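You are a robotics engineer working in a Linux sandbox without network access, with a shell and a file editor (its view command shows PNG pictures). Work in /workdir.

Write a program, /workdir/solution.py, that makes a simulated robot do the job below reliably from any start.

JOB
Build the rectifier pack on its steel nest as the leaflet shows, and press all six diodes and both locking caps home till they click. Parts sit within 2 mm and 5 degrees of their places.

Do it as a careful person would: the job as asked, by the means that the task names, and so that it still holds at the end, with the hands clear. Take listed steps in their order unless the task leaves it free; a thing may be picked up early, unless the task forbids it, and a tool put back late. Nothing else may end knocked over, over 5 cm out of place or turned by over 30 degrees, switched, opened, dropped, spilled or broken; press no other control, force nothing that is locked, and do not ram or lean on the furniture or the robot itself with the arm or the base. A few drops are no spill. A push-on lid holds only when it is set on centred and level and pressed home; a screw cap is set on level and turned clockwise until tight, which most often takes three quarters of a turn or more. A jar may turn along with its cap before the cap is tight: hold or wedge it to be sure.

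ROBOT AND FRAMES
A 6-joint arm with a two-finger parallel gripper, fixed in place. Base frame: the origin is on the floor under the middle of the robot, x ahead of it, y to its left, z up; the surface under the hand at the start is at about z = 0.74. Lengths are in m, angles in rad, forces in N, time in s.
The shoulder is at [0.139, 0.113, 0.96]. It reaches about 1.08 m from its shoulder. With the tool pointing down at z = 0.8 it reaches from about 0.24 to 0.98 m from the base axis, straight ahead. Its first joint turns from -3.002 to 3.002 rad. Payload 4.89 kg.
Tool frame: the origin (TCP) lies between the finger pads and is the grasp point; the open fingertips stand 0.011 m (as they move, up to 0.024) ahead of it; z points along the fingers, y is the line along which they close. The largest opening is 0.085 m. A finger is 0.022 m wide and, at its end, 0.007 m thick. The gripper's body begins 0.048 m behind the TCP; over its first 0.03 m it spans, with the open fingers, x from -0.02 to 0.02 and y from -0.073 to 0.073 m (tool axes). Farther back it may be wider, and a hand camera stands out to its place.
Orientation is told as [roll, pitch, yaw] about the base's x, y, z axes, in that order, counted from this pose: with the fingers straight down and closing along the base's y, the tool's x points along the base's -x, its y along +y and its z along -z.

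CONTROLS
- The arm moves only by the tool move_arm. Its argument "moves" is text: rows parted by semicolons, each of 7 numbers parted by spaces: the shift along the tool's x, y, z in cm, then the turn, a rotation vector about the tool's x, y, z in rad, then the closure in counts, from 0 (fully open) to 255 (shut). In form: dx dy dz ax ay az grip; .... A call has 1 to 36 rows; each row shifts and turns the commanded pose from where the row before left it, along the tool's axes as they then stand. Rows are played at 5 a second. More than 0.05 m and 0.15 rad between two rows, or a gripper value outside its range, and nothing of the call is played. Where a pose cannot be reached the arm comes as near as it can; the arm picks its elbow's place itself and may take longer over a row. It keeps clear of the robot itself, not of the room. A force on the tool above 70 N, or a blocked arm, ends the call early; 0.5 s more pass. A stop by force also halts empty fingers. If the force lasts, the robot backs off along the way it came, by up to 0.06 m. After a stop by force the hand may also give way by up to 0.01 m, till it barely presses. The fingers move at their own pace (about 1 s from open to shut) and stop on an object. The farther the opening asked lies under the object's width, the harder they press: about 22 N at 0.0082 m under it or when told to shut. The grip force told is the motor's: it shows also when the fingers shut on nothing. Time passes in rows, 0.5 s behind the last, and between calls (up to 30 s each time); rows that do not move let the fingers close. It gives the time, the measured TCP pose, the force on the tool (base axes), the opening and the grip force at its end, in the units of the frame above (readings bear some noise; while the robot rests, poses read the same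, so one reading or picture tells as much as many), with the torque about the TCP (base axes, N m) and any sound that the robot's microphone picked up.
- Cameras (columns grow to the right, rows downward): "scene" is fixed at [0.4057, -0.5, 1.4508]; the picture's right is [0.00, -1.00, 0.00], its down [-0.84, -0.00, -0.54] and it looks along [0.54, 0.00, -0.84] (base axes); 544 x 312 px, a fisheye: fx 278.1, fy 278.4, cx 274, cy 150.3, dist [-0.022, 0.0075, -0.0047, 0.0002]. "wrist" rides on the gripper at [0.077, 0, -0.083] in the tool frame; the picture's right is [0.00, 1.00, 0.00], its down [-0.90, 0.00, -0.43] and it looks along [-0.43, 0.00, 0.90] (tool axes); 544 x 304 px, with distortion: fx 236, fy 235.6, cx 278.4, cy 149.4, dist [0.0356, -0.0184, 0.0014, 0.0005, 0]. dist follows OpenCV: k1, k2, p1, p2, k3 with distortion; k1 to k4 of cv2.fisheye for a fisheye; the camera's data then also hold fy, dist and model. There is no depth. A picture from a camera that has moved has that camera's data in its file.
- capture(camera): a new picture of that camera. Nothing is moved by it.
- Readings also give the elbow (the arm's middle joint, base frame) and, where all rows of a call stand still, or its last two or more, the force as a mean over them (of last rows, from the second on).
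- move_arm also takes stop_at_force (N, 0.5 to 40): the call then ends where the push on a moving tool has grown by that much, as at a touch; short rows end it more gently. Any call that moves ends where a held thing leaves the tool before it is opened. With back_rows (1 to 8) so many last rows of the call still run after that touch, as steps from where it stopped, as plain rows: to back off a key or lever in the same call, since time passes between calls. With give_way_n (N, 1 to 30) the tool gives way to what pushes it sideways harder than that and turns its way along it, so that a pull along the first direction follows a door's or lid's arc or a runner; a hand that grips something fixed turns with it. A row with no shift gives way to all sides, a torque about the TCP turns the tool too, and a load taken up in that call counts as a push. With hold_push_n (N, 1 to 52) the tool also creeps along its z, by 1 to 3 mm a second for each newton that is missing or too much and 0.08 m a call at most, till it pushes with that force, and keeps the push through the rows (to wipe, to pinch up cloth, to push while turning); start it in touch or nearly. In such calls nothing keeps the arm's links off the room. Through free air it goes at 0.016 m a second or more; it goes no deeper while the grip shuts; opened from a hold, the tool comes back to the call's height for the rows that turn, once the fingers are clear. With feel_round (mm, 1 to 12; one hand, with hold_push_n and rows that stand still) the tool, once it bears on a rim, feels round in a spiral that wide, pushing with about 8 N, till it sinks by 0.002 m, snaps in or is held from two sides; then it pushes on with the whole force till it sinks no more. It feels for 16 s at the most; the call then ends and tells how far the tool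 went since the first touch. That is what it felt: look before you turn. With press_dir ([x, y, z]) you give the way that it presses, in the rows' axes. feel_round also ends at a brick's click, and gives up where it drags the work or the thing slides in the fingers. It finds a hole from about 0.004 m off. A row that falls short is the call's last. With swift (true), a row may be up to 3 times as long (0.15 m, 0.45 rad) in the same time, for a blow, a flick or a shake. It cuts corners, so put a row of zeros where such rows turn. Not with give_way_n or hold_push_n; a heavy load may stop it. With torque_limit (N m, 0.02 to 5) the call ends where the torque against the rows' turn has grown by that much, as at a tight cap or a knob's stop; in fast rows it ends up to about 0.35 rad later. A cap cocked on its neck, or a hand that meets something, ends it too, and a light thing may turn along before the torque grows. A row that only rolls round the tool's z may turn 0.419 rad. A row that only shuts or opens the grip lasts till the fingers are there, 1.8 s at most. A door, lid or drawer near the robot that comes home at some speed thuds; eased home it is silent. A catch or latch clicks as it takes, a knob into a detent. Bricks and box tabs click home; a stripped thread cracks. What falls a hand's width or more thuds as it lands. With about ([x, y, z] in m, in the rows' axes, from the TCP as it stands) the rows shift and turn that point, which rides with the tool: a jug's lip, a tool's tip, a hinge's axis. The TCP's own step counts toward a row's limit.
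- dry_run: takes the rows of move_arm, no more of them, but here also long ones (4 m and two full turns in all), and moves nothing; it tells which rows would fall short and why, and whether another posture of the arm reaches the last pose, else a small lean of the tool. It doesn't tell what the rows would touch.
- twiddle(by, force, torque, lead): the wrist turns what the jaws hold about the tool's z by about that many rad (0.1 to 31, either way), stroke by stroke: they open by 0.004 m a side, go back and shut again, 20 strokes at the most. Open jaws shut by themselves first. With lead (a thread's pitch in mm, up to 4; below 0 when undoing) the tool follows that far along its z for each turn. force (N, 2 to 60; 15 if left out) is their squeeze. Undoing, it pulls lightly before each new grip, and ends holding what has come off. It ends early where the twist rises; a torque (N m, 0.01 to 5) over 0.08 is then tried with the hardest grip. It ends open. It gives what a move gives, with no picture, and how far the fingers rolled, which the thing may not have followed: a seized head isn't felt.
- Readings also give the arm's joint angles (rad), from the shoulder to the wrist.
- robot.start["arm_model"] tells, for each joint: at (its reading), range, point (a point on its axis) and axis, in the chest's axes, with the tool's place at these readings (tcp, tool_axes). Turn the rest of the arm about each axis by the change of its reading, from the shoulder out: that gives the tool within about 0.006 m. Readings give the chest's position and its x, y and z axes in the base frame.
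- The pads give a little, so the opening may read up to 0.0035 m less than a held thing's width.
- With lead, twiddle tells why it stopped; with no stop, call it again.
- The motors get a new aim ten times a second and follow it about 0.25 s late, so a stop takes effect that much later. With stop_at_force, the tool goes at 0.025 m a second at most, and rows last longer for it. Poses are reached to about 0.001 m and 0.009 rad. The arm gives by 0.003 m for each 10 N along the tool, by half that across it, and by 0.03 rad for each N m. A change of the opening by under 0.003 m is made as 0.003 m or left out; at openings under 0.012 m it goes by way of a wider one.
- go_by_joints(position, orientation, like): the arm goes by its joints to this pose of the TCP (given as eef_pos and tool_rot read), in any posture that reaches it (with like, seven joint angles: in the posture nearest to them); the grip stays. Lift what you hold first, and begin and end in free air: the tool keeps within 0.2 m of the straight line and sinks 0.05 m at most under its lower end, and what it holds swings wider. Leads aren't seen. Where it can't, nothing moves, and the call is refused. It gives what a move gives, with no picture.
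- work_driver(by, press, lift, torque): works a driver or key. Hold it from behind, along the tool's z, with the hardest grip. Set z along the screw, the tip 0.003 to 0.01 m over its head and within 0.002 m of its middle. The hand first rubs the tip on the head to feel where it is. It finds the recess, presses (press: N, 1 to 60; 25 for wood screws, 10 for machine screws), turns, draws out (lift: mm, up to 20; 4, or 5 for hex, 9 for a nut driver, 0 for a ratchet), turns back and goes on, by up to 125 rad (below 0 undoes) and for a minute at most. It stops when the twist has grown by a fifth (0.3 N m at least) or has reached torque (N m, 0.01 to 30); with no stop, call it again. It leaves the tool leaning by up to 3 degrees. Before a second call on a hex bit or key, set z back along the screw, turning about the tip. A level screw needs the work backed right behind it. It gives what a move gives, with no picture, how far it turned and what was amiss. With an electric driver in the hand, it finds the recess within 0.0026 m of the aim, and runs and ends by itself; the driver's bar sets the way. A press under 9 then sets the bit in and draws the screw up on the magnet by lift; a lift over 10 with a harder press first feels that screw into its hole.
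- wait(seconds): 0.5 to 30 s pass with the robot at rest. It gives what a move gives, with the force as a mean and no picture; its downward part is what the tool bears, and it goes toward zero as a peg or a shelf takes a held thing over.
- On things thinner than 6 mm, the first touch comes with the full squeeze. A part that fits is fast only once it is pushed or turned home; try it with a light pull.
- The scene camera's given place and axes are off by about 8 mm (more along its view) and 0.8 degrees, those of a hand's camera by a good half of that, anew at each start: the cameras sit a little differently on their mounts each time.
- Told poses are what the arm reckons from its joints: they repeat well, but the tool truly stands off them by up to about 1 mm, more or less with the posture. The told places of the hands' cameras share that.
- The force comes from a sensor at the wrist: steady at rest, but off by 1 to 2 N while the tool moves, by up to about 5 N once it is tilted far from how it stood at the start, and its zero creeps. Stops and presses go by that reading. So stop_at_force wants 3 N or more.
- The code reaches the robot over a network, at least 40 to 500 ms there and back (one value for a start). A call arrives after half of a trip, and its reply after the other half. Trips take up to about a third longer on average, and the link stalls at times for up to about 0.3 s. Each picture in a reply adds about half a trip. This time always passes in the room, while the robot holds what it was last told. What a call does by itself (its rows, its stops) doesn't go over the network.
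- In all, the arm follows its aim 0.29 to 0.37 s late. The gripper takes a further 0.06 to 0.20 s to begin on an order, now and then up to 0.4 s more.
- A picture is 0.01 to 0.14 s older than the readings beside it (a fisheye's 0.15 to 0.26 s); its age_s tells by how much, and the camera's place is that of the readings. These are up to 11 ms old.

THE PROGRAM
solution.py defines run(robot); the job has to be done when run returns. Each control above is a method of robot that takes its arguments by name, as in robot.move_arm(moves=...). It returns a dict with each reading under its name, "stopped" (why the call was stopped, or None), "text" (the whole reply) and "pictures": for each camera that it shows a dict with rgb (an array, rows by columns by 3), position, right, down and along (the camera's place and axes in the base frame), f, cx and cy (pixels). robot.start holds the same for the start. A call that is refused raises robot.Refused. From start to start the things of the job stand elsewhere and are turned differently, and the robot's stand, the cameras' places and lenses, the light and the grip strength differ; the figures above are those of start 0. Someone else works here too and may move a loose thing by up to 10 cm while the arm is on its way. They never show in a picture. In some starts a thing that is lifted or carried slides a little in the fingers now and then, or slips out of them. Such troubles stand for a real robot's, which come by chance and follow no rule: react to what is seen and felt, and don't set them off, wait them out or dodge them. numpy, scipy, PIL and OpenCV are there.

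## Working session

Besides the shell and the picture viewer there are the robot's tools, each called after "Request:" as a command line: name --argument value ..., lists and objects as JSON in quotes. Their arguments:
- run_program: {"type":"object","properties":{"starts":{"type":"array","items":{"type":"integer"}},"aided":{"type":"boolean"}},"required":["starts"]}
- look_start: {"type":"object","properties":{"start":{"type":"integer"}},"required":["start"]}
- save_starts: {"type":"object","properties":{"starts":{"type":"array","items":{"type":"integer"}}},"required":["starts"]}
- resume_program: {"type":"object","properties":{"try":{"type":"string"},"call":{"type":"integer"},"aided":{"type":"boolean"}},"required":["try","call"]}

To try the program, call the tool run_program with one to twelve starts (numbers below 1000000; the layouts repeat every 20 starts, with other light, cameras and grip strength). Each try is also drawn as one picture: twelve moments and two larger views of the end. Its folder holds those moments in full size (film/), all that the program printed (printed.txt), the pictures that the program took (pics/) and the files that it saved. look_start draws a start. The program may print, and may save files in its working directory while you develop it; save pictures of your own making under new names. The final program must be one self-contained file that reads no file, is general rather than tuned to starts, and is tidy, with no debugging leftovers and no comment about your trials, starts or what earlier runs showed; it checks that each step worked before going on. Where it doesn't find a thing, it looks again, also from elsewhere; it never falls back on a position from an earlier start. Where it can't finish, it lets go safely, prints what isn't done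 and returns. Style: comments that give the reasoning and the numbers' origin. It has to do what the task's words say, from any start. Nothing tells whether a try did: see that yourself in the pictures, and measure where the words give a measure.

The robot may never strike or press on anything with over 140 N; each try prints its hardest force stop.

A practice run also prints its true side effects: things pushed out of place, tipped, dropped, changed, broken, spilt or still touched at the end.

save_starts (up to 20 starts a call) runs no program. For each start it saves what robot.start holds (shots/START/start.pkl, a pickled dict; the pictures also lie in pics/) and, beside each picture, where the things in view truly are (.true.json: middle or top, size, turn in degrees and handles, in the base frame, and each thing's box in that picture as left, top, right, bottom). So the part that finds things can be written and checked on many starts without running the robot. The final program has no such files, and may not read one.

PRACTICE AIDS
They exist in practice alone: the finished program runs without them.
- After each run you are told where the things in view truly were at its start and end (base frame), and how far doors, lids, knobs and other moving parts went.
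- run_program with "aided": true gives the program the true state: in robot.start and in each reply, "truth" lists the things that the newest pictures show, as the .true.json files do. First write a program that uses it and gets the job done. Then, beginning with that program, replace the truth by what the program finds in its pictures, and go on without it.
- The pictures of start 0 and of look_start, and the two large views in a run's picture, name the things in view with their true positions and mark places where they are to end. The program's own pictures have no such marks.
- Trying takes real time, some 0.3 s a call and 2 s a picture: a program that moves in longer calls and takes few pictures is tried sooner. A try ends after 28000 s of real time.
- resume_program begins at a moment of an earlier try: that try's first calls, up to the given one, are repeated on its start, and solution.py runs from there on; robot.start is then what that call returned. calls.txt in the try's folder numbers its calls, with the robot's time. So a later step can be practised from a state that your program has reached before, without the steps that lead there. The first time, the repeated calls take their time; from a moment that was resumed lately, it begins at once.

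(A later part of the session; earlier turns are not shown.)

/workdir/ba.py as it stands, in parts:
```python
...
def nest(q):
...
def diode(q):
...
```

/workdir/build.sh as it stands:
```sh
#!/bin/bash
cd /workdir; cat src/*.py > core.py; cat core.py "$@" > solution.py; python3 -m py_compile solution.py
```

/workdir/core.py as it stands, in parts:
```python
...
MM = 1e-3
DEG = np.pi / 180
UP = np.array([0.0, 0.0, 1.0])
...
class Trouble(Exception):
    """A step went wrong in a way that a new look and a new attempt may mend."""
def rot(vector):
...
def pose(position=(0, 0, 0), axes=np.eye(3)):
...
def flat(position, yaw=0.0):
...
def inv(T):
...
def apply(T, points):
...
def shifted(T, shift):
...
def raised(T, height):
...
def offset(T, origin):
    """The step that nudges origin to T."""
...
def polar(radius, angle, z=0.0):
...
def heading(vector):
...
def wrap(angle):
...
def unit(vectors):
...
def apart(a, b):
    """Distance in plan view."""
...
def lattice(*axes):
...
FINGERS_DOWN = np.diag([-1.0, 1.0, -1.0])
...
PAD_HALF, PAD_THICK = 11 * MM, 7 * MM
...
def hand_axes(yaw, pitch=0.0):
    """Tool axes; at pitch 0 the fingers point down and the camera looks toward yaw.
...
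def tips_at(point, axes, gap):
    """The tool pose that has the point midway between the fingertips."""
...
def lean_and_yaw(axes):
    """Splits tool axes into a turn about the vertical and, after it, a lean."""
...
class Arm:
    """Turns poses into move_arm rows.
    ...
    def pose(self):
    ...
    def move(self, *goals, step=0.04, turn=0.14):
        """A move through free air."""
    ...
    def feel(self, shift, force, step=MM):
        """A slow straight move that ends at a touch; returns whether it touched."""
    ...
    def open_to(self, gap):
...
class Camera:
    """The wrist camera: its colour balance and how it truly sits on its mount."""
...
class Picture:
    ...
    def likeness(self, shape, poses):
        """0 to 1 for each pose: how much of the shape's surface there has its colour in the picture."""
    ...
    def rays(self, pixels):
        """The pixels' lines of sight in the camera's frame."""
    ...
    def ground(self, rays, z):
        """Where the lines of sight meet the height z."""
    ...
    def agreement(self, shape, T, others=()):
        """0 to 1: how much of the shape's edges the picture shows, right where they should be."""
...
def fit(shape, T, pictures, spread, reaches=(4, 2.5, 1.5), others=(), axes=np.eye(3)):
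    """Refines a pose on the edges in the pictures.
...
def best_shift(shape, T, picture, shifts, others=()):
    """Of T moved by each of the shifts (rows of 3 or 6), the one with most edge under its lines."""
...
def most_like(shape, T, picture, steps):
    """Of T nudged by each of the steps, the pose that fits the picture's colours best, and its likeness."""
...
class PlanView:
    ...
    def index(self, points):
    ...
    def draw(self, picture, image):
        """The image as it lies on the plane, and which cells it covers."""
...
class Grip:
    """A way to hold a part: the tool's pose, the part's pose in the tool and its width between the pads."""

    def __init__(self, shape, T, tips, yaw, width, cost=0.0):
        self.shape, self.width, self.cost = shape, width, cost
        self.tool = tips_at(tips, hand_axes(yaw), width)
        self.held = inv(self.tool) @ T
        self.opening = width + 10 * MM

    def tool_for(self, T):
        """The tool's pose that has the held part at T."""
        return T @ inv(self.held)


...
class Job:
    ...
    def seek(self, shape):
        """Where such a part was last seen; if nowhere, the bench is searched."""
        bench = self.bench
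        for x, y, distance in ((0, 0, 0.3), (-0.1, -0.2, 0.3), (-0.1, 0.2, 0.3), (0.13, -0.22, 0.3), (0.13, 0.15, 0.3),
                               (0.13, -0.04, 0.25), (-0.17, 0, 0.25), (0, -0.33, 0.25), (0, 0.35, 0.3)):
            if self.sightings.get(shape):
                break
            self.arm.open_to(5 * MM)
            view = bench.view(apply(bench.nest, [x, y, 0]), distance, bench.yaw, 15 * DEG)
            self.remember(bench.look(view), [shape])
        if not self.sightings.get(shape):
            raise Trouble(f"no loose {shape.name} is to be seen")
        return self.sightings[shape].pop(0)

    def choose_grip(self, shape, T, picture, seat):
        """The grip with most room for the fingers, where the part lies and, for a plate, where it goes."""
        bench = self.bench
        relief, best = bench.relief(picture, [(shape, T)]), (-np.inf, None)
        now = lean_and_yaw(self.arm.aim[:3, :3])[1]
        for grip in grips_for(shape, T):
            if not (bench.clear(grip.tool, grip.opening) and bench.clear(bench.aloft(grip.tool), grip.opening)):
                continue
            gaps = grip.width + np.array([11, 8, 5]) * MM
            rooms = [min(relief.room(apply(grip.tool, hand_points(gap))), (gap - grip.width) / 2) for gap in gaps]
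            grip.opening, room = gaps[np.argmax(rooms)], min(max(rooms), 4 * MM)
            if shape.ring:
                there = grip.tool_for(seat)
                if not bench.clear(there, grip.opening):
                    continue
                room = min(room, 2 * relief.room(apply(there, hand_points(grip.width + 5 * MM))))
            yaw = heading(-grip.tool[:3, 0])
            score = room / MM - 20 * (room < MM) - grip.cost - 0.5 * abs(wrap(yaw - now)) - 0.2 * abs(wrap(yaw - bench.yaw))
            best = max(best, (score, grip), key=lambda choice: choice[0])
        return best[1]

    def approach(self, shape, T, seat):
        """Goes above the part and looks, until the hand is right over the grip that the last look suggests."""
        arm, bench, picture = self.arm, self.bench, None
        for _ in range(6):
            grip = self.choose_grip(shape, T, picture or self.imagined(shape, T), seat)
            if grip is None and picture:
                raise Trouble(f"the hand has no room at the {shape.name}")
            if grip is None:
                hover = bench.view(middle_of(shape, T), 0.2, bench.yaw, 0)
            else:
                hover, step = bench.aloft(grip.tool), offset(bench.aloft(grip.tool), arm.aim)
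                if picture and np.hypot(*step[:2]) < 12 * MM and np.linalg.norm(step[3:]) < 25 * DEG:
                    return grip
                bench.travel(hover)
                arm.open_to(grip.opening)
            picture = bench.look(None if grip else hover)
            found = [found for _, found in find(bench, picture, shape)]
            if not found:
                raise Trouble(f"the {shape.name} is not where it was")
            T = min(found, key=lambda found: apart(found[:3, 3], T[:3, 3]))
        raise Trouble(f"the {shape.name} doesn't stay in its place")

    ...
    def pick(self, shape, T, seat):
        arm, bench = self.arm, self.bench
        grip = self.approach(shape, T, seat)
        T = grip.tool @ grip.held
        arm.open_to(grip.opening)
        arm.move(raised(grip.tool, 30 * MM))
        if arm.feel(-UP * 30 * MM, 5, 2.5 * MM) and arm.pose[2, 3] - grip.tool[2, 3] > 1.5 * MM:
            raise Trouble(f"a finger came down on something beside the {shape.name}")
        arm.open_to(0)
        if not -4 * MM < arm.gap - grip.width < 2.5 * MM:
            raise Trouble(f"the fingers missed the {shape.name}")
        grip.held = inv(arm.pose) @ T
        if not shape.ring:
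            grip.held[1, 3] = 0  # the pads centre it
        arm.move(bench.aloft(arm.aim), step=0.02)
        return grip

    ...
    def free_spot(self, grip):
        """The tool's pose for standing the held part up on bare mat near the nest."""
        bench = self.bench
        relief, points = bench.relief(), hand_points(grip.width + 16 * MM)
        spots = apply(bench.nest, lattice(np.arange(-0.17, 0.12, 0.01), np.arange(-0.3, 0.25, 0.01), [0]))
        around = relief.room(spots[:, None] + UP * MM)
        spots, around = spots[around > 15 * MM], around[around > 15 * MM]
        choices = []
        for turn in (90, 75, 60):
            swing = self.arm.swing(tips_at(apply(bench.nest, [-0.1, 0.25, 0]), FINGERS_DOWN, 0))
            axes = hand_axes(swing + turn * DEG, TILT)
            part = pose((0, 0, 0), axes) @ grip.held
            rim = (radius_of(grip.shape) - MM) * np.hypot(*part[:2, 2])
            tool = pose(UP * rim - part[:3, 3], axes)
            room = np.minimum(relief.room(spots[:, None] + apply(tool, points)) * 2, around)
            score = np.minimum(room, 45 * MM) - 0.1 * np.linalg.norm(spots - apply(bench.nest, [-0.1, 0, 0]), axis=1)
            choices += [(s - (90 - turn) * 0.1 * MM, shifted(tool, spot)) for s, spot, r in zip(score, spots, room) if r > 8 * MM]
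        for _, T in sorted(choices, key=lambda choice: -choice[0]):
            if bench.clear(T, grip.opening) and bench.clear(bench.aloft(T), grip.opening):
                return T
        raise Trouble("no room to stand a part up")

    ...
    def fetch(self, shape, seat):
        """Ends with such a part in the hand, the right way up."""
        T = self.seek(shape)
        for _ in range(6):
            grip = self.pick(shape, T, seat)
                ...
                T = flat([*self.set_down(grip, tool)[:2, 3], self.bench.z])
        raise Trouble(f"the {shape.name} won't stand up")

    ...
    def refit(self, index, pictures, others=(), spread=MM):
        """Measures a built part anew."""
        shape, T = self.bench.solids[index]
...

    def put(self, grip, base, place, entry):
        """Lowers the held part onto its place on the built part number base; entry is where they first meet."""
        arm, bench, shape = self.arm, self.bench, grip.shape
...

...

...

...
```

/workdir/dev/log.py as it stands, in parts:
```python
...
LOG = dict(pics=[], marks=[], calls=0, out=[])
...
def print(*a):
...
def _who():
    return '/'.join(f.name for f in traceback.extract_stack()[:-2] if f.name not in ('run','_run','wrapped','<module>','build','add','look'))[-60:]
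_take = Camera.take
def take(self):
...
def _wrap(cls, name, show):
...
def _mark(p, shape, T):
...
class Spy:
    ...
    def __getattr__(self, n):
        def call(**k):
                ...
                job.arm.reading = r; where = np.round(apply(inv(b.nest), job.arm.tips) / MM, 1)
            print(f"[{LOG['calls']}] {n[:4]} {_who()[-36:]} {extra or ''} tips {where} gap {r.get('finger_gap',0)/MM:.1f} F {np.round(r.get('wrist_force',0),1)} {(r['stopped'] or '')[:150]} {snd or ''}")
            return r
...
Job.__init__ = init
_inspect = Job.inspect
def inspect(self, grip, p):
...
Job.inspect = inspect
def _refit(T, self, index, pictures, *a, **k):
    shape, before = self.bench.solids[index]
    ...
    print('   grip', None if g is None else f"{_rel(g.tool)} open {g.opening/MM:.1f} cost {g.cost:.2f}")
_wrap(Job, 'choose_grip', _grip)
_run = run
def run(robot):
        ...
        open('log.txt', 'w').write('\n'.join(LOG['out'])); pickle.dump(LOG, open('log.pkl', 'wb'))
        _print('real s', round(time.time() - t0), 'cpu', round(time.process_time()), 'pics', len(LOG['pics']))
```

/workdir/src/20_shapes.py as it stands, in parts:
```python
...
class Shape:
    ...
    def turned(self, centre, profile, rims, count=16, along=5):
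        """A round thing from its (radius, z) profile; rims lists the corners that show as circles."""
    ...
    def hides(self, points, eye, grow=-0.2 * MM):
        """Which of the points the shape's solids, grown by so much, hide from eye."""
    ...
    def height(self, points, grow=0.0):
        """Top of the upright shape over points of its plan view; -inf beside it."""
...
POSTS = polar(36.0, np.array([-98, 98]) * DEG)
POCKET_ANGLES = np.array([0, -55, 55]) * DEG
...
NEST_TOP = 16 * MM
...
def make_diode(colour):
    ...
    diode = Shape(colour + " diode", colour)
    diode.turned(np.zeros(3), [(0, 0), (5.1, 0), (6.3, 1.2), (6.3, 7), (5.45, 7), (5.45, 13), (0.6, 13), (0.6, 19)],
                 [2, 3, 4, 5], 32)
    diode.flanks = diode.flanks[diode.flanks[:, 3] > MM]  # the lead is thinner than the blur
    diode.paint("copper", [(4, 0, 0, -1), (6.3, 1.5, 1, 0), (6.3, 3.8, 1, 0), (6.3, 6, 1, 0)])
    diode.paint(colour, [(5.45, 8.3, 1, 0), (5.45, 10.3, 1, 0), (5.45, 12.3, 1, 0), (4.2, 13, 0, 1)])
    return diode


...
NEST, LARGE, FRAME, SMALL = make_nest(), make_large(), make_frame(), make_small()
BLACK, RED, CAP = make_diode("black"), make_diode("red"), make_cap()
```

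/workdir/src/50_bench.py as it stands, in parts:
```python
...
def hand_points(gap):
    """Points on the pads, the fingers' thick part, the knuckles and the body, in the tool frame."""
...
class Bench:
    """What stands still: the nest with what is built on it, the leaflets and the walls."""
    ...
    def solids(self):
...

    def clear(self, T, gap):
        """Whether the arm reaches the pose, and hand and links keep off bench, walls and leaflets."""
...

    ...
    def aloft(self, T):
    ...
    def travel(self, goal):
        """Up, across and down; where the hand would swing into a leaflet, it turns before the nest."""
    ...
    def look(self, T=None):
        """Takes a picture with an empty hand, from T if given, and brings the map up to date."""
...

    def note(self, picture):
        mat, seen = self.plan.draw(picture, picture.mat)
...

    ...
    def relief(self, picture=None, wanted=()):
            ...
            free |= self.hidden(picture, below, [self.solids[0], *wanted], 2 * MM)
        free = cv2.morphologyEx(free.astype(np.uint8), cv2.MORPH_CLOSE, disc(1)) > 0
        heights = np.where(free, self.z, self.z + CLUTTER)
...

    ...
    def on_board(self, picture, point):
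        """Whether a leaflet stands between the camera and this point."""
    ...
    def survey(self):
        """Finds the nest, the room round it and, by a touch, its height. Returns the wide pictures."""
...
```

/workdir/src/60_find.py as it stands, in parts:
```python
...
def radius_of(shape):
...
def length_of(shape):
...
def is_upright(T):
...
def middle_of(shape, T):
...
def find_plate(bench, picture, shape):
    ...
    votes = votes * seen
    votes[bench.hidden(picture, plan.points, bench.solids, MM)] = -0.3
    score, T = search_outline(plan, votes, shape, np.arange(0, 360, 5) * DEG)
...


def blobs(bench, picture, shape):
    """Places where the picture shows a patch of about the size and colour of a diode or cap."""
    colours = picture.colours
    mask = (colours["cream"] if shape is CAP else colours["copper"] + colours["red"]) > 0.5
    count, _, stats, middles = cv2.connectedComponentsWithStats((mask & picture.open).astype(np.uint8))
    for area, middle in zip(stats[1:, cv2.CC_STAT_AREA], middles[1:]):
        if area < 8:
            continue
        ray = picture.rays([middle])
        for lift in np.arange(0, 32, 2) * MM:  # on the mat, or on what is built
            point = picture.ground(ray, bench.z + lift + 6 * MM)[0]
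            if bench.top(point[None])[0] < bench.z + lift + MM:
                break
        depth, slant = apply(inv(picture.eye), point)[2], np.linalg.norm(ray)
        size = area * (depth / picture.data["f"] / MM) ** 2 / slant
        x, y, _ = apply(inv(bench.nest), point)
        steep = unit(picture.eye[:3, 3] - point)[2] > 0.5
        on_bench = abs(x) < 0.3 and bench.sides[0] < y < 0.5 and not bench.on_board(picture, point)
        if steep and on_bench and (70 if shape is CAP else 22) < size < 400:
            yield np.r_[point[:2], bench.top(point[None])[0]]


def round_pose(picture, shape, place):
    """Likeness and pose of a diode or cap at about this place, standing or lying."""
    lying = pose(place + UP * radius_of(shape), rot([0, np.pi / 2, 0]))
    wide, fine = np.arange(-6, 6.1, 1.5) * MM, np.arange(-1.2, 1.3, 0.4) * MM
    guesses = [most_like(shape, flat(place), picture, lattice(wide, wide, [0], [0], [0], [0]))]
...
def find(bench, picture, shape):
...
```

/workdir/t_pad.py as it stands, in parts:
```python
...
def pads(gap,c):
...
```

View /workdir/v/a.png

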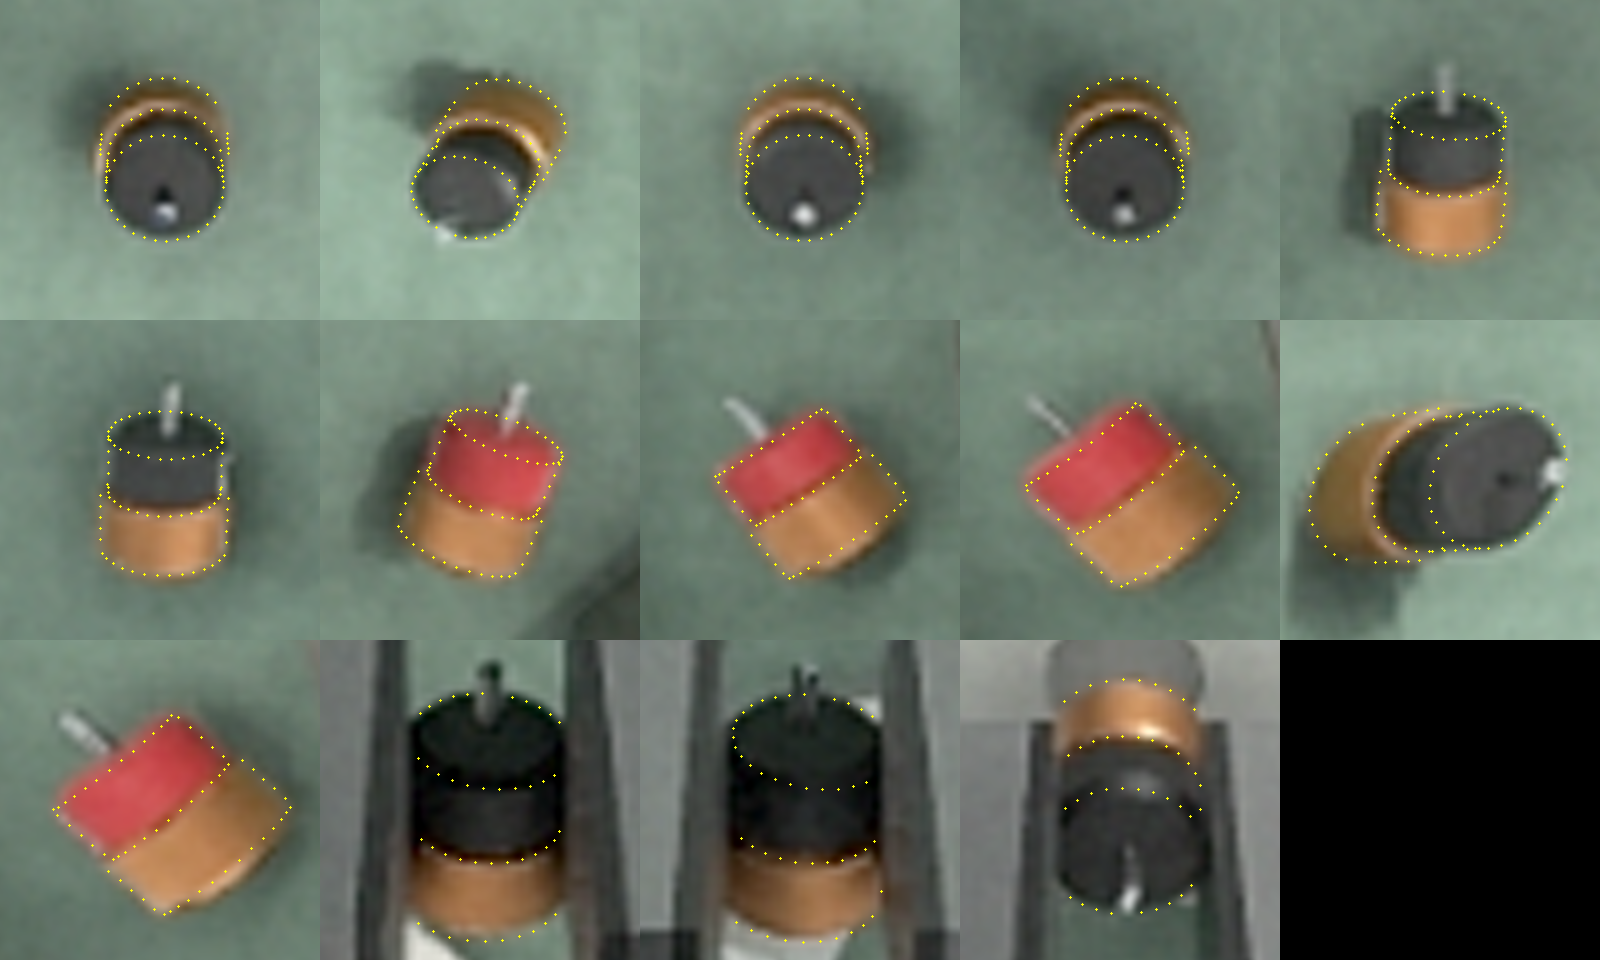

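```bash
cd /workdir; python3 - <<'E'
s=open('src/20_shapes.py').read()
a=s.index("    diode.turned(np.zeros(3)"); b=s.index("    diode.flanks")
s=s[:a]+"""    profile = [(0, 0), (5.7, 0), (6.3, 0.6), (6.3, 6.8), (5.55, 6.8), (5.55, 12.8), (0.6, 12.8), (0.6, 19)]
    diode.turned(np.zeros(3), profile, [2, 4, 5], 32)
"""+s[b:]
s=s.replace("[(5.45, 8.3, 1, 0), (5.45, 10.3, 1, 0), (5.45, 12.3, 1, 0), (4.2, 13, 0, 1)]","[(5.55, 8, 1, 0), (5.55, 10, 1, 0), (5.55, 12, 1, 0), (4.2, 12.8, 0, 1)]")
open('src/20_shapes.py','w').write(s)

s=open('src/50_bench.py').read()
s=s.replace('''    def clear(self, T, gap):''','''    def floor(self, point):
        """The height of the bench, nest or plate under a point, leaving out fins, posts and diodes."""
        tops = [T[2, 3] + (shape.ring[3] if shape.ring else NEST_TOP) for shape, T in self.solids
                if not shape.skin and shape.height(apply(inv(T), [point]))[0] > 0]
        return max(tops, default=self.z)

    def clear(self, T, gap):''')
a=s.index("    def note(self, picture):"); b=s.index("        free = cv2.morphologyEx(free")
s=s[:a]+'''    def note(self, picture, held=()):
        mat, seen = self.plan.draw(picture, picture.mat)
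        seen &= ~self.hidden(picture.eye, self.plan.points, held, 3 * MM, 0.15)
        self.mat[seen] = mat[seen] > 0.5

    @staticmethod
    def hidden(eye, points, things, grow, reach=15 * MM):
        """Which of the points (in rows of any shape) the things hide from an eye."""
        hidden = np.zeros(points.shape[:-1], bool)
        for shape, T in things:
            near = np.linalg.norm(points - T[:3, 3], axis=-1) < 2 * abs(shape.edges[:, :3]).max() + reach
            hidden[near] |= shape.hides(apply(inv(T), points[near]), apply(inv(T), eye[:3, 3]), grow)
        return hidden

    def relief(self, eye=None, wanted=()):
        """Heights of all that is in the fingers' way, bar the wanted things as they were seen from eye."""
        points, free = self.plan.points, self.mat.copy()
        if eye is not None:
            below = eye[:3, 3] + (points - eye[:3, 3]) * (self.z - eye[2, 3]) / (points[..., 2:] - eye[2, 3])
            free |= self.hidden(eye, below, [self.solids[0], *wanted], 2 * MM)
'''+s[b:]
open('src/50_bench.py','w').write(s)

s=open('src/60_find.py').read()
s=s.replace("bench.hidden(picture,","bench.hidden(picture.eye,")
a=s.index("def blobs("); b=s.index("def round_pose(")
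s=s[:a]+'''def blobs(bench, picture, shape):
    """Places where the picture shows a patch of about the size and colour of a diode or cap."""
    colours, places = picture.colours, []
    masks = [colours["cream"]] if shape is CAP else [colours["copper"] + colours[shape.colour], colours["copper"]]
    for mask in masks:
        count, _, stats, middles = cv2.connectedComponentsWithStats(((mask > 0.5) & picture.open).astype(np.uint8))
        for area, middle in zip(stats[1:, cv2.CC_STAT_AREA], middles[1:]):
            if area < 8:
                continue
            ray = picture.rays([middle])
            for lift in np.array([36, 30, 22, 16, 0]) * MM:  # on what is built, or on the mat
                point = picture.ground(ray, bench.z + lift + 6 * MM)[0]
                if bench.floor(point) > bench.z + lift - MM:
                    break
            depth, slant = apply(inv(picture.eye), point)[2], np.linalg.norm(ray)
            size = area * (depth / picture.data["f"] / MM) ** 2 / slant
            x, y, _ = apply(inv(bench.nest), point)
            steep = unit(picture.eye[:3, 3] - point)[2] > 0.5
            on_bench = abs(x) < 0.3 and bench.sides[0] < y < 0.5 and not bench.on_board(picture, point)
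            fresh = all(apart(point, place) > 7 * MM for place in places)
            if steep and on_bench and fresh and (70 if shape is CAP else 22) < size < 400:
                places.append(np.r_[point[:2], bench.z + lift])
    return places


'''+s[b:]
open('src/60_find.py','w').write(s)
E
cat > src/70_job.py <<'E'


# ---------------------------------------------------------------- grips

TIPS_UP = 1.3 * MM  # fingertips over the underside of a plate or a lying part
# Fingertips over an upright part's underside: high enough to stay above the small sink's fins.
GRIP_HEIGHT = {BLACK: 9.8 * MM, RED: 9.8 * MM, CAP: 7 * MM}
TILT = 62 * DEG  # a diode let go 28 degrees off upright falls onto its heavy copper base


class Grip:
    """A way to hold a part: the tool's pose, the part's pose in the tool and its width between the pads."""

    def __init__(self, shape, T, tips, yaw, width, cost=0.0):
        self.shape, self.width, self.cost = shape, width, cost
        self.tool = tips_at(tips, hand_axes(yaw), width)
        self.held = inv(self.tool) @ T
        self.opening = width + 10 * MM

    def tool_for(self, T):
        """The tool's pose that has the held part at T."""
        return T @ inv(self.held)


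def grips_for(shape, T):
    if shape.ring:  # across the ring; the flat inner pad meets the hollow side with both its edges
        inner, outer, half, _ = shape.ring
        near, last = np.sqrt(inner ** 2 - PAD_HALF ** 2), half - np.arcsin((PAD_HALF + 3 * MM) / inner)
        tabs = shape.boxes[np.hypot(*shape.boxes[:, :2].T) > outer, 3]
        return [Grip(shape, T, apply(T, polar((near + outer) / 2, angle, TIPS_UP)),
                     heading(T[:3, 0]) + angle + side * np.pi / 2, outer - near, abs(angle))
                for angle in np.arange(-80, 80.1, 2.5) * DEG for side in (-1, 1)
                if abs(angle) < last and (abs(tabs - angle) * outer > PAD_HALF + 4 * MM).all()]
    width = 2 * radius_of(shape)
    if abs(T[2, 2]) > 0.9:
        foot = np.r_[T[:2, 3], min(T[2, 3], apply(T, UP * length_of(shape))[2])]
        width = width if shape is CAP else 11.1 * MM
        return [Grip(shape, T, foot + UP * GRIP_HEIGHT[shape], yaw, width) for yaw in np.arange(0, 360, 15) * DEG]
    # Lying: the camera on the side of the top, and the underside 2 mm past the pads' edge, lets it be stood up.
    yaw, low = heading(-T[:3, 2]), UP * (TIPS_UP - radius_of(shape))
    return [Grip(shape, T, apply(T, UP * (PAD_HALF + 2 * MM)) + low, yaw, width)] + [
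        Grip(shape, T, apply(T, UP * along) + low, yaw + turn, width, 20.0)
        for along in np.array([-3, 1, 5, 9]) * MM for turn in (0, np.pi)]


# ---------------------------------------------------------------- fetching

class Hand:
    """Finds a loose part and ends with it between the fingers, the right way up."""

    def __init__(self, bench):
        self.bench, self.arm, self.camera = bench, bench.arm, bench.camera
        self.sightings = []  # shape, pose and the eye that saw it
        self.grip = None

    def forget(self, shape, T):
        self.sightings = [(other, place, eye) for other, place, eye in self.sightings
                          if other is not shape or apart(middle_of(shape, T), middle_of(shape, place)) > 15 * MM]

    def remember(self, picture, shape):
        found = [T for _, T in sorted(find(self.bench, picture, shape), key=lambda found: found[0])]
        for T in found:
            self.forget(shape, T)
            self.sightings.append((shape, T, picture.eye))
        return found

    def seek(self, shape):
        """Pose and eye of the latest sighting of such a part; if there is none, the bench is searched."""
        bench = self.bench
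        views = [(0, 0, 0.3), (-0.1, -0.2, 0.3), (-0.1, 0.2, 0.3), (0.13, -0.22, 0.3), (0.13, 0.15, 0.3),
                 (0.02, 0, 0.17), (0.13, -0.04, 0.25), (-0.17, 0, 0.25), (0, -0.33, 0.25), (0, 0.35, 0.3)]
        while not any(other is shape for other, _, _ in self.sightings):
            if not views:
                raise Trouble(f"no loose {shape.name} is to be seen")
            x, y, distance = views.pop(0)
            self.arm.open_to(NARROW)
            view = bench.view(apply(bench.nest, [x, y, 0]), distance, bench.yaw, 15 * DEG)
            self.remember(bench.look(view), shape)
        return [(T, eye) for other, T, eye in self.sightings if other is shape][-1]

    def choose_grip(self, shape, T, eye, seat):
        """The grip with most room for the fingers, where the part lies and, for a plate, where it goes."""
        bench = self.bench
        relief, best = bench.relief(eye, [(shape, T)]), (-np.inf, None)
        now = lean_and_yaw(self.arm.aim[:3, :3])[1]
        for grip in grips_for(shape, T):
            if not (bench.clear(grip.tool, grip.opening) and bench.clear(bench.aloft(grip.tool), grip.opening)):
                continue
            gaps = grip.width + np.array([11, 8, 5]) * MM
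            rooms = [min(relief.room(apply(grip.tool, hand_points(gap))), (gap - grip.width) / 2) for gap in gaps]
            grip.opening, room = gaps[np.argmax(rooms)], min(max(rooms), 4 * MM)
            if shape.ring:
                there = grip.tool_for(seat)
                if not bench.clear(there, grip.opening):
                    continue
                room = min(room, 2 * relief.room(apply(there, hand_points(grip.width + 5 * MM))))
            yaw = heading(-grip.tool[:3, 0])
            turning = 0.5 * abs(wrap(yaw - now)) + 0.2 * abs(wrap(yaw - bench.yaw))
            best = max(best, (room / MM - 20 * (room < MM) - grip.cost - turning, grip), key=lambda choice: choice[0])
        return best[1]

    def approach(self, shape, seat):
        """Goes above a part and looks, until the hand is right over the grip that the last look suggests."""
        arm, bench, fresh = self.arm, self.bench, False
        T, eye = self.seek(shape)
        for _ in range(10):
            grip = self.choose_grip(shape, T, eye, seat)
            self.forget(shape, T)
            if grip is None and fresh:
                raise Trouble(f"the hand has no room at the {shape.name}")
            if grip is None:
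                bench.travel(bench.view(middle_of(shape, T), 0.2, bench.yaw, 0))
            else:
                step = offset(bench.aloft(grip.tool), arm.aim)
                if fresh and np.hypot(*step[:2]) < 12 * MM and np.linalg.norm(step[3:]) < 25 * DEG:
                    return grip
                bench.travel(bench.aloft(grip.tool))
                arm.open_to(grip.opening)
            picture = bench.look()
            found = self.remember(picture, shape)
            fresh = bool(found)
            if fresh:
                T, eye = min(found, key=lambda found: apart(found[:3, 3], T[:3, 3])), picture.eye
            else:
                T, eye = self.seek(shape)
        raise Trouble(f"the {shape.name} doesn't stay in its place")

    def pick(self, shape, seat):
        arm = self.arm
        grip = self.approach(shape, seat)
        T = grip.tool @ grip.held
        self.sightings.append((shape, T, raised(T, 1.0)))  # where to look first if this goes wrong
        arm.open_to(grip.opening)
        arm.move(raised(grip.tool, 30 * MM))
        if arm.feel(-UP * 30 * MM, 5, 2.5 * MM) and arm.pose[2, 3] - grip.tool[2, 3] > 1.5 * MM:
            raise Trouble(f"a finger came down on something beside the {shape.name}")
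        arm.open_to(0)
        if not -4 * MM < arm.gap - grip.width < 2.5 * MM:
            raise Trouble(f"the fingers missed the {shape.name}")
        grip.tool, grip.held = arm.pose, inv(arm.pose) @ T
        self.grip = grip
        if not shape.ring:
            grip.held[1, 3] = 0  # the pads centre it
            if is_upright(T):  # while it stands its height is sure, so one picture gives its place in the hand
                self.inspect(self.camera.take(), [MM, 0.3 * MM, 0, 0, 0, 0])
        arm.move(self.bench.aloft(arm.aim), step=0.02)

    def inspect(self, picture, spread):
        """Measures the held part's pose in the tool; returns how far it was off the last measure."""
        grip, axes = self.grip, picture.tool[:3, :3]
        shape, before = grip.shape, grip.held
        T = picture.tool @ before
        if shape.ring:
            slides = lattice(np.arange(-4, 4.1) * MM, np.arange(-2, 2.1) * MM, [0], [0], [0], np.arange(-4, 4.1) * DEG)
            T = best_shift(shape, T, picture, slides @ np.kron(np.eye(2), axes).T)
        else:
            slides = np.outer(np.arange(-6, 6.1, 0.5) * MM, np.r_[axes[:, 0], 0, 0, 0])
            T, _ = most_like(shape, T, picture, slides)
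        grip.held = inv(picture.tool) @ fit(shape, T, [picture], spread, (3, 2, 1.5), axes=axes)
        return offset(grip.held, before)

    def free_spot(self):
        """The tool's pose for standing the held part up on bare mat near the nest."""
        bench, grip = self.bench, self.grip
        relief, points = bench.relief(), hand_points(grip.width + 16 * MM)
        spots = apply(bench.nest, lattice(np.arange(-0.17, 0.12, 0.01), np.arange(-0.3, 0.25, 0.01), [0]))
        around = relief.room(spots[:, None] + UP * MM)
        spots, around = spots[around > 15 * MM], around[around > 15 * MM]
        choices = []
        for turn in (90, 75, 60):
            swing = self.arm.swing(tips_at(apply(bench.nest, [-0.1, 0.25, 0]), FINGERS_DOWN, 0))
            axes = hand_axes(swing + turn * DEG, TILT)
            part = pose((0, 0, 0), axes) @ grip.held
            rim = (radius_of(grip.shape) - MM) * np.hypot(*part[:2, 2])
            tool = pose(UP * rim - part[:3, 3], axes)
            room = np.minimum(relief.room(spots[:, None] + apply(tool, points)) * 2, around)
            score = np.minimum(room, 45 * MM) - 0.1 * np.linalg.norm(spots - apply(bench.nest, [-0.1, 0, 0]), axis=1)
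            choices += [(s - (90 - turn) * 0.1 * MM, shifted(tool, spot))
                        for s, spot, r in zip(score, spots, room) if r > 8 * MM]
        for _, T in sorted(choices, key=lambda choice: -choice[0]):
            if bench.clear(T, grip.opening) and bench.clear(bench.aloft(T), grip.opening):
                return T
        raise Trouble("no room to stand a part up")

    def let_go(self, play):
        """Opens by so much and lifts the hand."""
        arm = self.arm
        self.grip = None
        arm.open_to(arm.gap + play)
        arm.move(self.bench.aloft(arm.aim), step=0.015)

    def set_down(self, tool):
        """Lowers the held part onto the bench and lets go; returns its pose."""
        arm, grip = self.arm, self.grip
        self.bench.travel(raised(tool, 8 * MM))
        arm.feel(-UP * 8.5 * MM, 3, 0.8 * MM)
        T = arm.pose @ grip.held
        self.let_go((6 if grip.shape.ring else 14) * MM)
        return T

    def stand_up(self):
        """Tips the held lying part onto its base or, if the grip won't do for that, lays it where another will."""
        bench, grip = self.bench, self.grip
        shape, origin = grip.shape, grip.tool @ grip.held
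        bench.travel(raised(self.free_spot(), 30 * MM))
        picture = self.camera.take()
        self.inspect(picture, [MM, 0.3 * MM, 0.3 * MM, DEG, 2 * DEG, 0])
        bench.note(picture, [(shape, picture.tool @ grip.held)])
        tool = self.free_spot()
        if grip.cost > 0:
            place = np.r_[(tool @ grip.held)[:2, 3], bench.z + radius_of(shape)]
            turn = rot(UP * (bench.yaw + 1.25 * np.pi - heading(origin[:3, 2])))
            T = self.set_down(grip.tool_for(pose(place, turn @ origin[:3, :3])))
        else:
            T = flat([*self.set_down(tool)[:2, 3], bench.z])
        self.forget(shape, origin)
        self.sightings.append((shape, T, raised(T, 1.0)))

    def fetch(self, shape, seat):
        for _ in range(5):
            self.pick(shape, seat)
            if shape.ring or is_upright(self.grip.tool @ self.grip.held):
                return
            self.stand_up()
        raise Trouble(f"the {shape.name} won't stand up")

    def free(self):
        """Ends with the hand empty and aloft; what it still holds goes back to where it came from."""
        arm, grip = self.arm, self.grip
        if grip and arm.gap > grip.width - 4 * MM:
            self.set_down(grip.tool)
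        else:
            self.let_go(6 * MM if arm.closure == 255 else 0)


# ---------------------------------------------------------------- building

NARROW = 5 * MM  # an opening that straddles a diode's lead and bears on its body
POCKET_DEPTH = 3.5 * MM


class Job:
    def __init__(self, robot):
        self.arm = Arm(robot)
        self.camera = Camera(self.arm)
        self.bench = Bench(self.arm, self.camera)
        self.hand = Hand(self.bench)

    def refit(self, index, pictures, others=(), spread=MM):
        """Measures a built part anew."""
        shape, T = self.bench.solids[index]
        rest = [solid for k, solid in enumerate(self.bench.solids) if k > index] + list(others)
        return fit(shape, T, pictures, [spread, spread, 0, 0, 0, spread / 0.1], (3, 2, 1.5), rest)

    def put(self, base, place, entry):
        """Lowers the held part onto its place on the built part number base; entry is where they first meet."""
        arm, bench, hand = self.arm, self.bench, self.hand
        grip, under = hand.grip, bench.solids[base][1]
        shape = grip.shape

        def goal():
            seat = under @ place
            if shape.ring:
                return grip.tool_for(seat)
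            tool = pose((0, 0, 0), hand_axes(bench.yaw))
            return shifted(tool, seat[:3, 3] - (tool @ grip.held)[:3, 3])

        for attempt in range(3):
            bench.travel(raised(goal(), entry + (5 if shape.ring else 12) * MM))
            picture = self.camera.take()
            spread = [2 * MM, MM, MM, DEG, DEG, 2 * DEG] if shape.ring else [MM, 0.3 * MM, 0, 0, 0, 0]
            slid = hand.inspect(picture, spread)
            if not shape.ring and np.linalg.norm(slid[:3]) > 0.8 * MM:
                raise Trouble(f"the {shape.name} slid in the fingers")
            under = self.refit(base, [picture], [(shape, picture.tool @ grip.held)], 0.5 * MM)
            arm.move(raised(goal(), entry + 2 * MM))
            arm.feel(-UP * (entry + 2.5 * MM), 8)
            left = arm.pose[2, 3] - goal()[2, 3]
            print("left", left / MM, offset(arm.pose, goal()) * 1000)
            if left < (1.5 * MM if shape.ring else entry - 0.8 * MM if shape is not CAP else 4 * MM):
                hand.forget(shape, grip.tool @ grip.held)
                hand.let_go(6 * MM)
                return under @ place
            self.camera.take()
        raise Trouble(f"the {shape.name} won't go into its place")

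    def look_at_pack(self):
        bench = self.bench
        self.arm.open_to(NARROW)
        return bench.look(bench.view(apply(bench.nest, [0.02, 0, 0.025]), 0.17, bench.yaw, 10 * DEG))

    def press(self, shape, T):
        arm, bench = self.arm, self.bench
        tool = tips_at(apply(T, UP * length_of(shape)), hand_axes(bench.yaw), arm.gap)
        bench.travel(raised(tool, 12 * MM))
        arm.feel(-UP * 14 * MM, 4)
        print("press", (arm.pose[2, 3] - tool[2, 3]) / MM, arm.force)
        arm.sounds = ""
        for force in (26, 40):
            arm.feel(-UP * (force * 0.6 + 3) * MM, force, 0.8 * MM)
            print("press", (arm.pose[2, 3] - tool[2, 3]) / MM, arm.force)
            if "snap" in arm.sounds or "click" in arm.sounds:
                break
        arm.move(bench.aloft(tool), step=0.02)

    def add(self, shape, base, place, entry):
        bench, hand = self.bench, self.hand
        for attempt in range(6):
            try:
                hand.fetch(shape, bench.solids[base][1] @ place)
                T = self.put(base, place, entry)
                break
            except Trouble as trouble:
                print("TROUBLE", trouble)
                hand.free()
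        else:
            raise Trouble("gave up")
        bench.built.append((shape, inv(bench.nest) @ T))
        last = len(bench.built) - 1
        picture = self.look_at_pack()
        if shape.ring:
            bench.built[last] = (shape, inv(bench.nest) @ self.refit(last, [picture]))
        else:
            self.refit(last, [picture])
            self.press(shape, T)
        return last

    def build(self):
        for picture in self.bench.survey()[:3]:
            for shape in (LARGE, FRAME, SMALL, BLACK, RED, CAP):
                self.hand.remember(picture, shape)
        large = self.add(LARGE, 0, pose(UP * NEST_TOP), 12 * MM)
        for angle in POCKET_ANGLES:
            self.add(BLACK, large, pose(polar(52 * MM, angle, 6 * MM - POCKET_DEPTH)), POCKET_DEPTH)
        self.add(FRAME, large, pose(UP * 6 * MM), 22 * MM)
        small = self.add(SMALL, large, pose(UP * 14 * MM), 14 * MM)
        for angle in POCKET_ANGLES:
            self.add(RED, small, pose(polar(29 * MM, angle, 6 * MM - POCKET_DEPTH)), POCKET_DEPTH)
        for post in POSTS:
            self.add(CAP, large, pose(post * MM + UP * 20 * MM), 8 * MM)
        self.look_at_pack()


def run(robot):
    Job(robot).build()
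E
python3 - <<'E'
s=open('/workdir/dev/log.py').read()
a=s.index("_inspect = Job.inspect"); b=s.index("def _refit")
s=s[:a]+'''def _inspected(d, self, p, *a):
    grip = self.grip; T = p.tool @ grip.held; _mark(p, grip.shape, T)
    print(f"   held {grip.shape.name} moved {np.round(d[:3]/MM,2)} {np.round(d[3:]/DEG,1)} agree {p.agreement(grip.shape,T):.2f} like {p.likeness(grip.shape,T[None])[0] if grip.shape.skin else 0:.2f}")
_wrap(Hand, 'inspect', _inspected)
'''+s[b:]
s=s.replace("_wrap(Job, 'choose_grip'","_wrap(Hand, 'choose_grip'")
s=s.replace("('run','_run','wrapped','<module>','build','add','look')","('run','_run','wrapped','<module>','build','add','look','_run_module_as_main','_run_code','play','fetch','move')")
s=s.replace("(r['stopped'] or '')[:150]","(r['stopped'] or '').replace('the force on the tool changed by as much as was asked; the commanded pose now lies on the row'+chr(39)+'s line, as far along as the tool got','TOUCH')[:200]")
s=s.replace("'pics', len(LOG['pics']))","'pics', len(LOG['pics']), [l for l in LOG['out'] if l.startswith('TROUBLE')])")
open('/workdir/dev/log.py','w').write(s)
E
./build.sh dev/log.py
```

```text
(no output)
```

Request:
run_program --starts '[8]'

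```text
start 8: the program ran to its end; ended at 934 s after 477 calls; force stops 0; side effects: none; picture: runs/011_start8/film.png
truly, at the start (base frame, m): large heat sink middle [0.655, 0.171, 0.754], turned -98.0 degrees; lead frame middle [0.826, 0.204, 0.744], turned -71.0 degrees; small heat sink middle [0.667, 0.005, 0.747], turned -5.0 degrees; black diode middle [0.887, -0.118, 0.746], turned -139.0 degrees; black diode middle [0.864, -0.282, 0.746], turned 142.0 degrees; black diode middle [0.641, 0.066, 0.746], turned 90.0 degrees; red diode middle [0.777, -0.225, 0.746], turned 173.0 degrees; red diode middle [0.91, -0.017, 0.746], turned -29.0 degrees; red diode middle [0.849, -0.08, 0.746], turned -148.0 degrees; locking cap middle [0.669, -0.091, 0.746], turned -162.0 degrees; locking cap middle [0.612, -0.252, 0.746], turned -87.0 degrees
truly, at the end (base frame, m): large heat sink middle [0.797, 0.03, 0.77], turned -90.0 degrees; lead frame middle [0.793, 0.032, 0.766], turned -90.0 degrees; small heat sink middle [0.906, 0.012, 0.755], turned -118.0 degrees; black diode middle [0.806, 0.073, 0.768], turned -76.0 degrees; locking cap middle [0.669, -0.091, 0.746], turned -162.0 degrees; bearing carton middle [0.802, 0.355, 0.748], turned -85.0 degrees; regulator carton middle [0.687, 0.355, 0.75], turned -4.0 degrees; brown mailer right inner wall middle [0.733, 0.462, 0.741], turned to 0.0 degrees (shut 90.0, open 0.0); brush carton middle [0.897, 0.44, 0.748], turned -98.0 degrees; brown mailer right wall top middle [0.733, 0.499, 0.741], turned to 0.0 degrees (shut 90.0, open 0.0); brown mailer right outer wall middle [0.733, 0.537, 0.741], turned to -0.0 degrees (shut 90.0, open 0.0); brown mailer right back ear middle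 [0.823, 0.55, 0.741], turned to 0.0 degrees (shut 90.0, open 0.0); brown mailer right front ear middle [0.643, 0.55, 0.741], turned to -0.0 degrees (shut 90.0, open 0.0); brown mailer right lid wing middle [0.913, 0.557, 0.741], turned to 0.0 degrees (shut 90.0, open 0.0); brown mailer middle [0.733, 0.66, 0.741], turned -90.0 degrees; brown mailer back wall middle [0.824, 0.66, 0.741], turned to -0.0 degrees (shut 90.0, open 0.0)
truly, parts that move: brown mailer right inner wall turns from 90 (shut) to 0 (open) degrees: 0 at the start, 0 to 0 on the way, 0 at the end; brown mailer right wall top turns from 90 (shut) to 0 (open) degrees: 0 at the start, 0 to 0 on the way, 0 at the end; brown mailer right outer wall turns from 90 (shut) to 0 (open) degrees: -0 at the start, -0 to -0 on the way, -0 at the end; brown mailer right front ear turns from 90 (shut) to 0 (open) degrees: -0 at the start, -0 to -0 on the way, -0 at the end; brown mailer right back ear turns from 90 (shut) to 0 (open) degrees: 0 at the start, 0 to 0 on the way, 0 at the end; brown mailer front wall turns from 90 (shut) to 0 (open) degrees: 0 at the start, 0 to 0 on the way, 0 at the end; brown mailer right lid wing turns from 90 (shut) to 0 (open) degrees: 0 at the start, 0 to 0 on the way, 0 at the end; brown mailer back wall turns from 90 (shut) to 0 (open) degrees: -0 at the start, -0 to -0 on the way, -0 at the end
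Traceback (most recent call last):
  File "solution.py", line 1566, in run
    try: _run(Spy(robot))
         ~~~~^^^^^^^^^^^^
  File "solution.py", line 1499, in run
    Job(robot).build()
    ~~~~~~~~~~~~~~~~^^
  File "solution.py", line 1492, in build
    self.add(RED, small, pose(polar(29 * MM, angle, 6 * MM - POCKET_DEPTH)), POCKET_DEPTH)
    ~~~~~~~~^^^^^^^^^^^^^^^^^^^^^^^^^^^^^^^^^^^^^^^^^^^^^^^^^^^^^^^^^^^^^^^^^^^^^^^^^^^^^^
  File "solution.py", line 1471, in add
    raise Trouble("gave up")
<run_path>.Trouble: gave up

real s 642 cpu 77 pics 136 ['TROUBLE the fingers missed the black diode', 'TROUBLE the fingers missed the black diode', 'TROUBLE the fingers missed the black diode', "TROUBLE the black diode doesn't stay in its place", 'TROUBLE the hand has no room at the black diode', 'TROUBLE the fingers missed the black diode', 'TROUBLE the hand has no room at the black diode', 'TROUBLE no loose red diode is to be seen', 'TROUBLE no loose red diode is to be seen', 'TROUBLE no loose red diode is to be seen', 'TROUBLE no loose red diode is to be seen', 'TROUBLE no loose red diode is to be seen', 'TROUBLE no loose red diode is to be seen']
```

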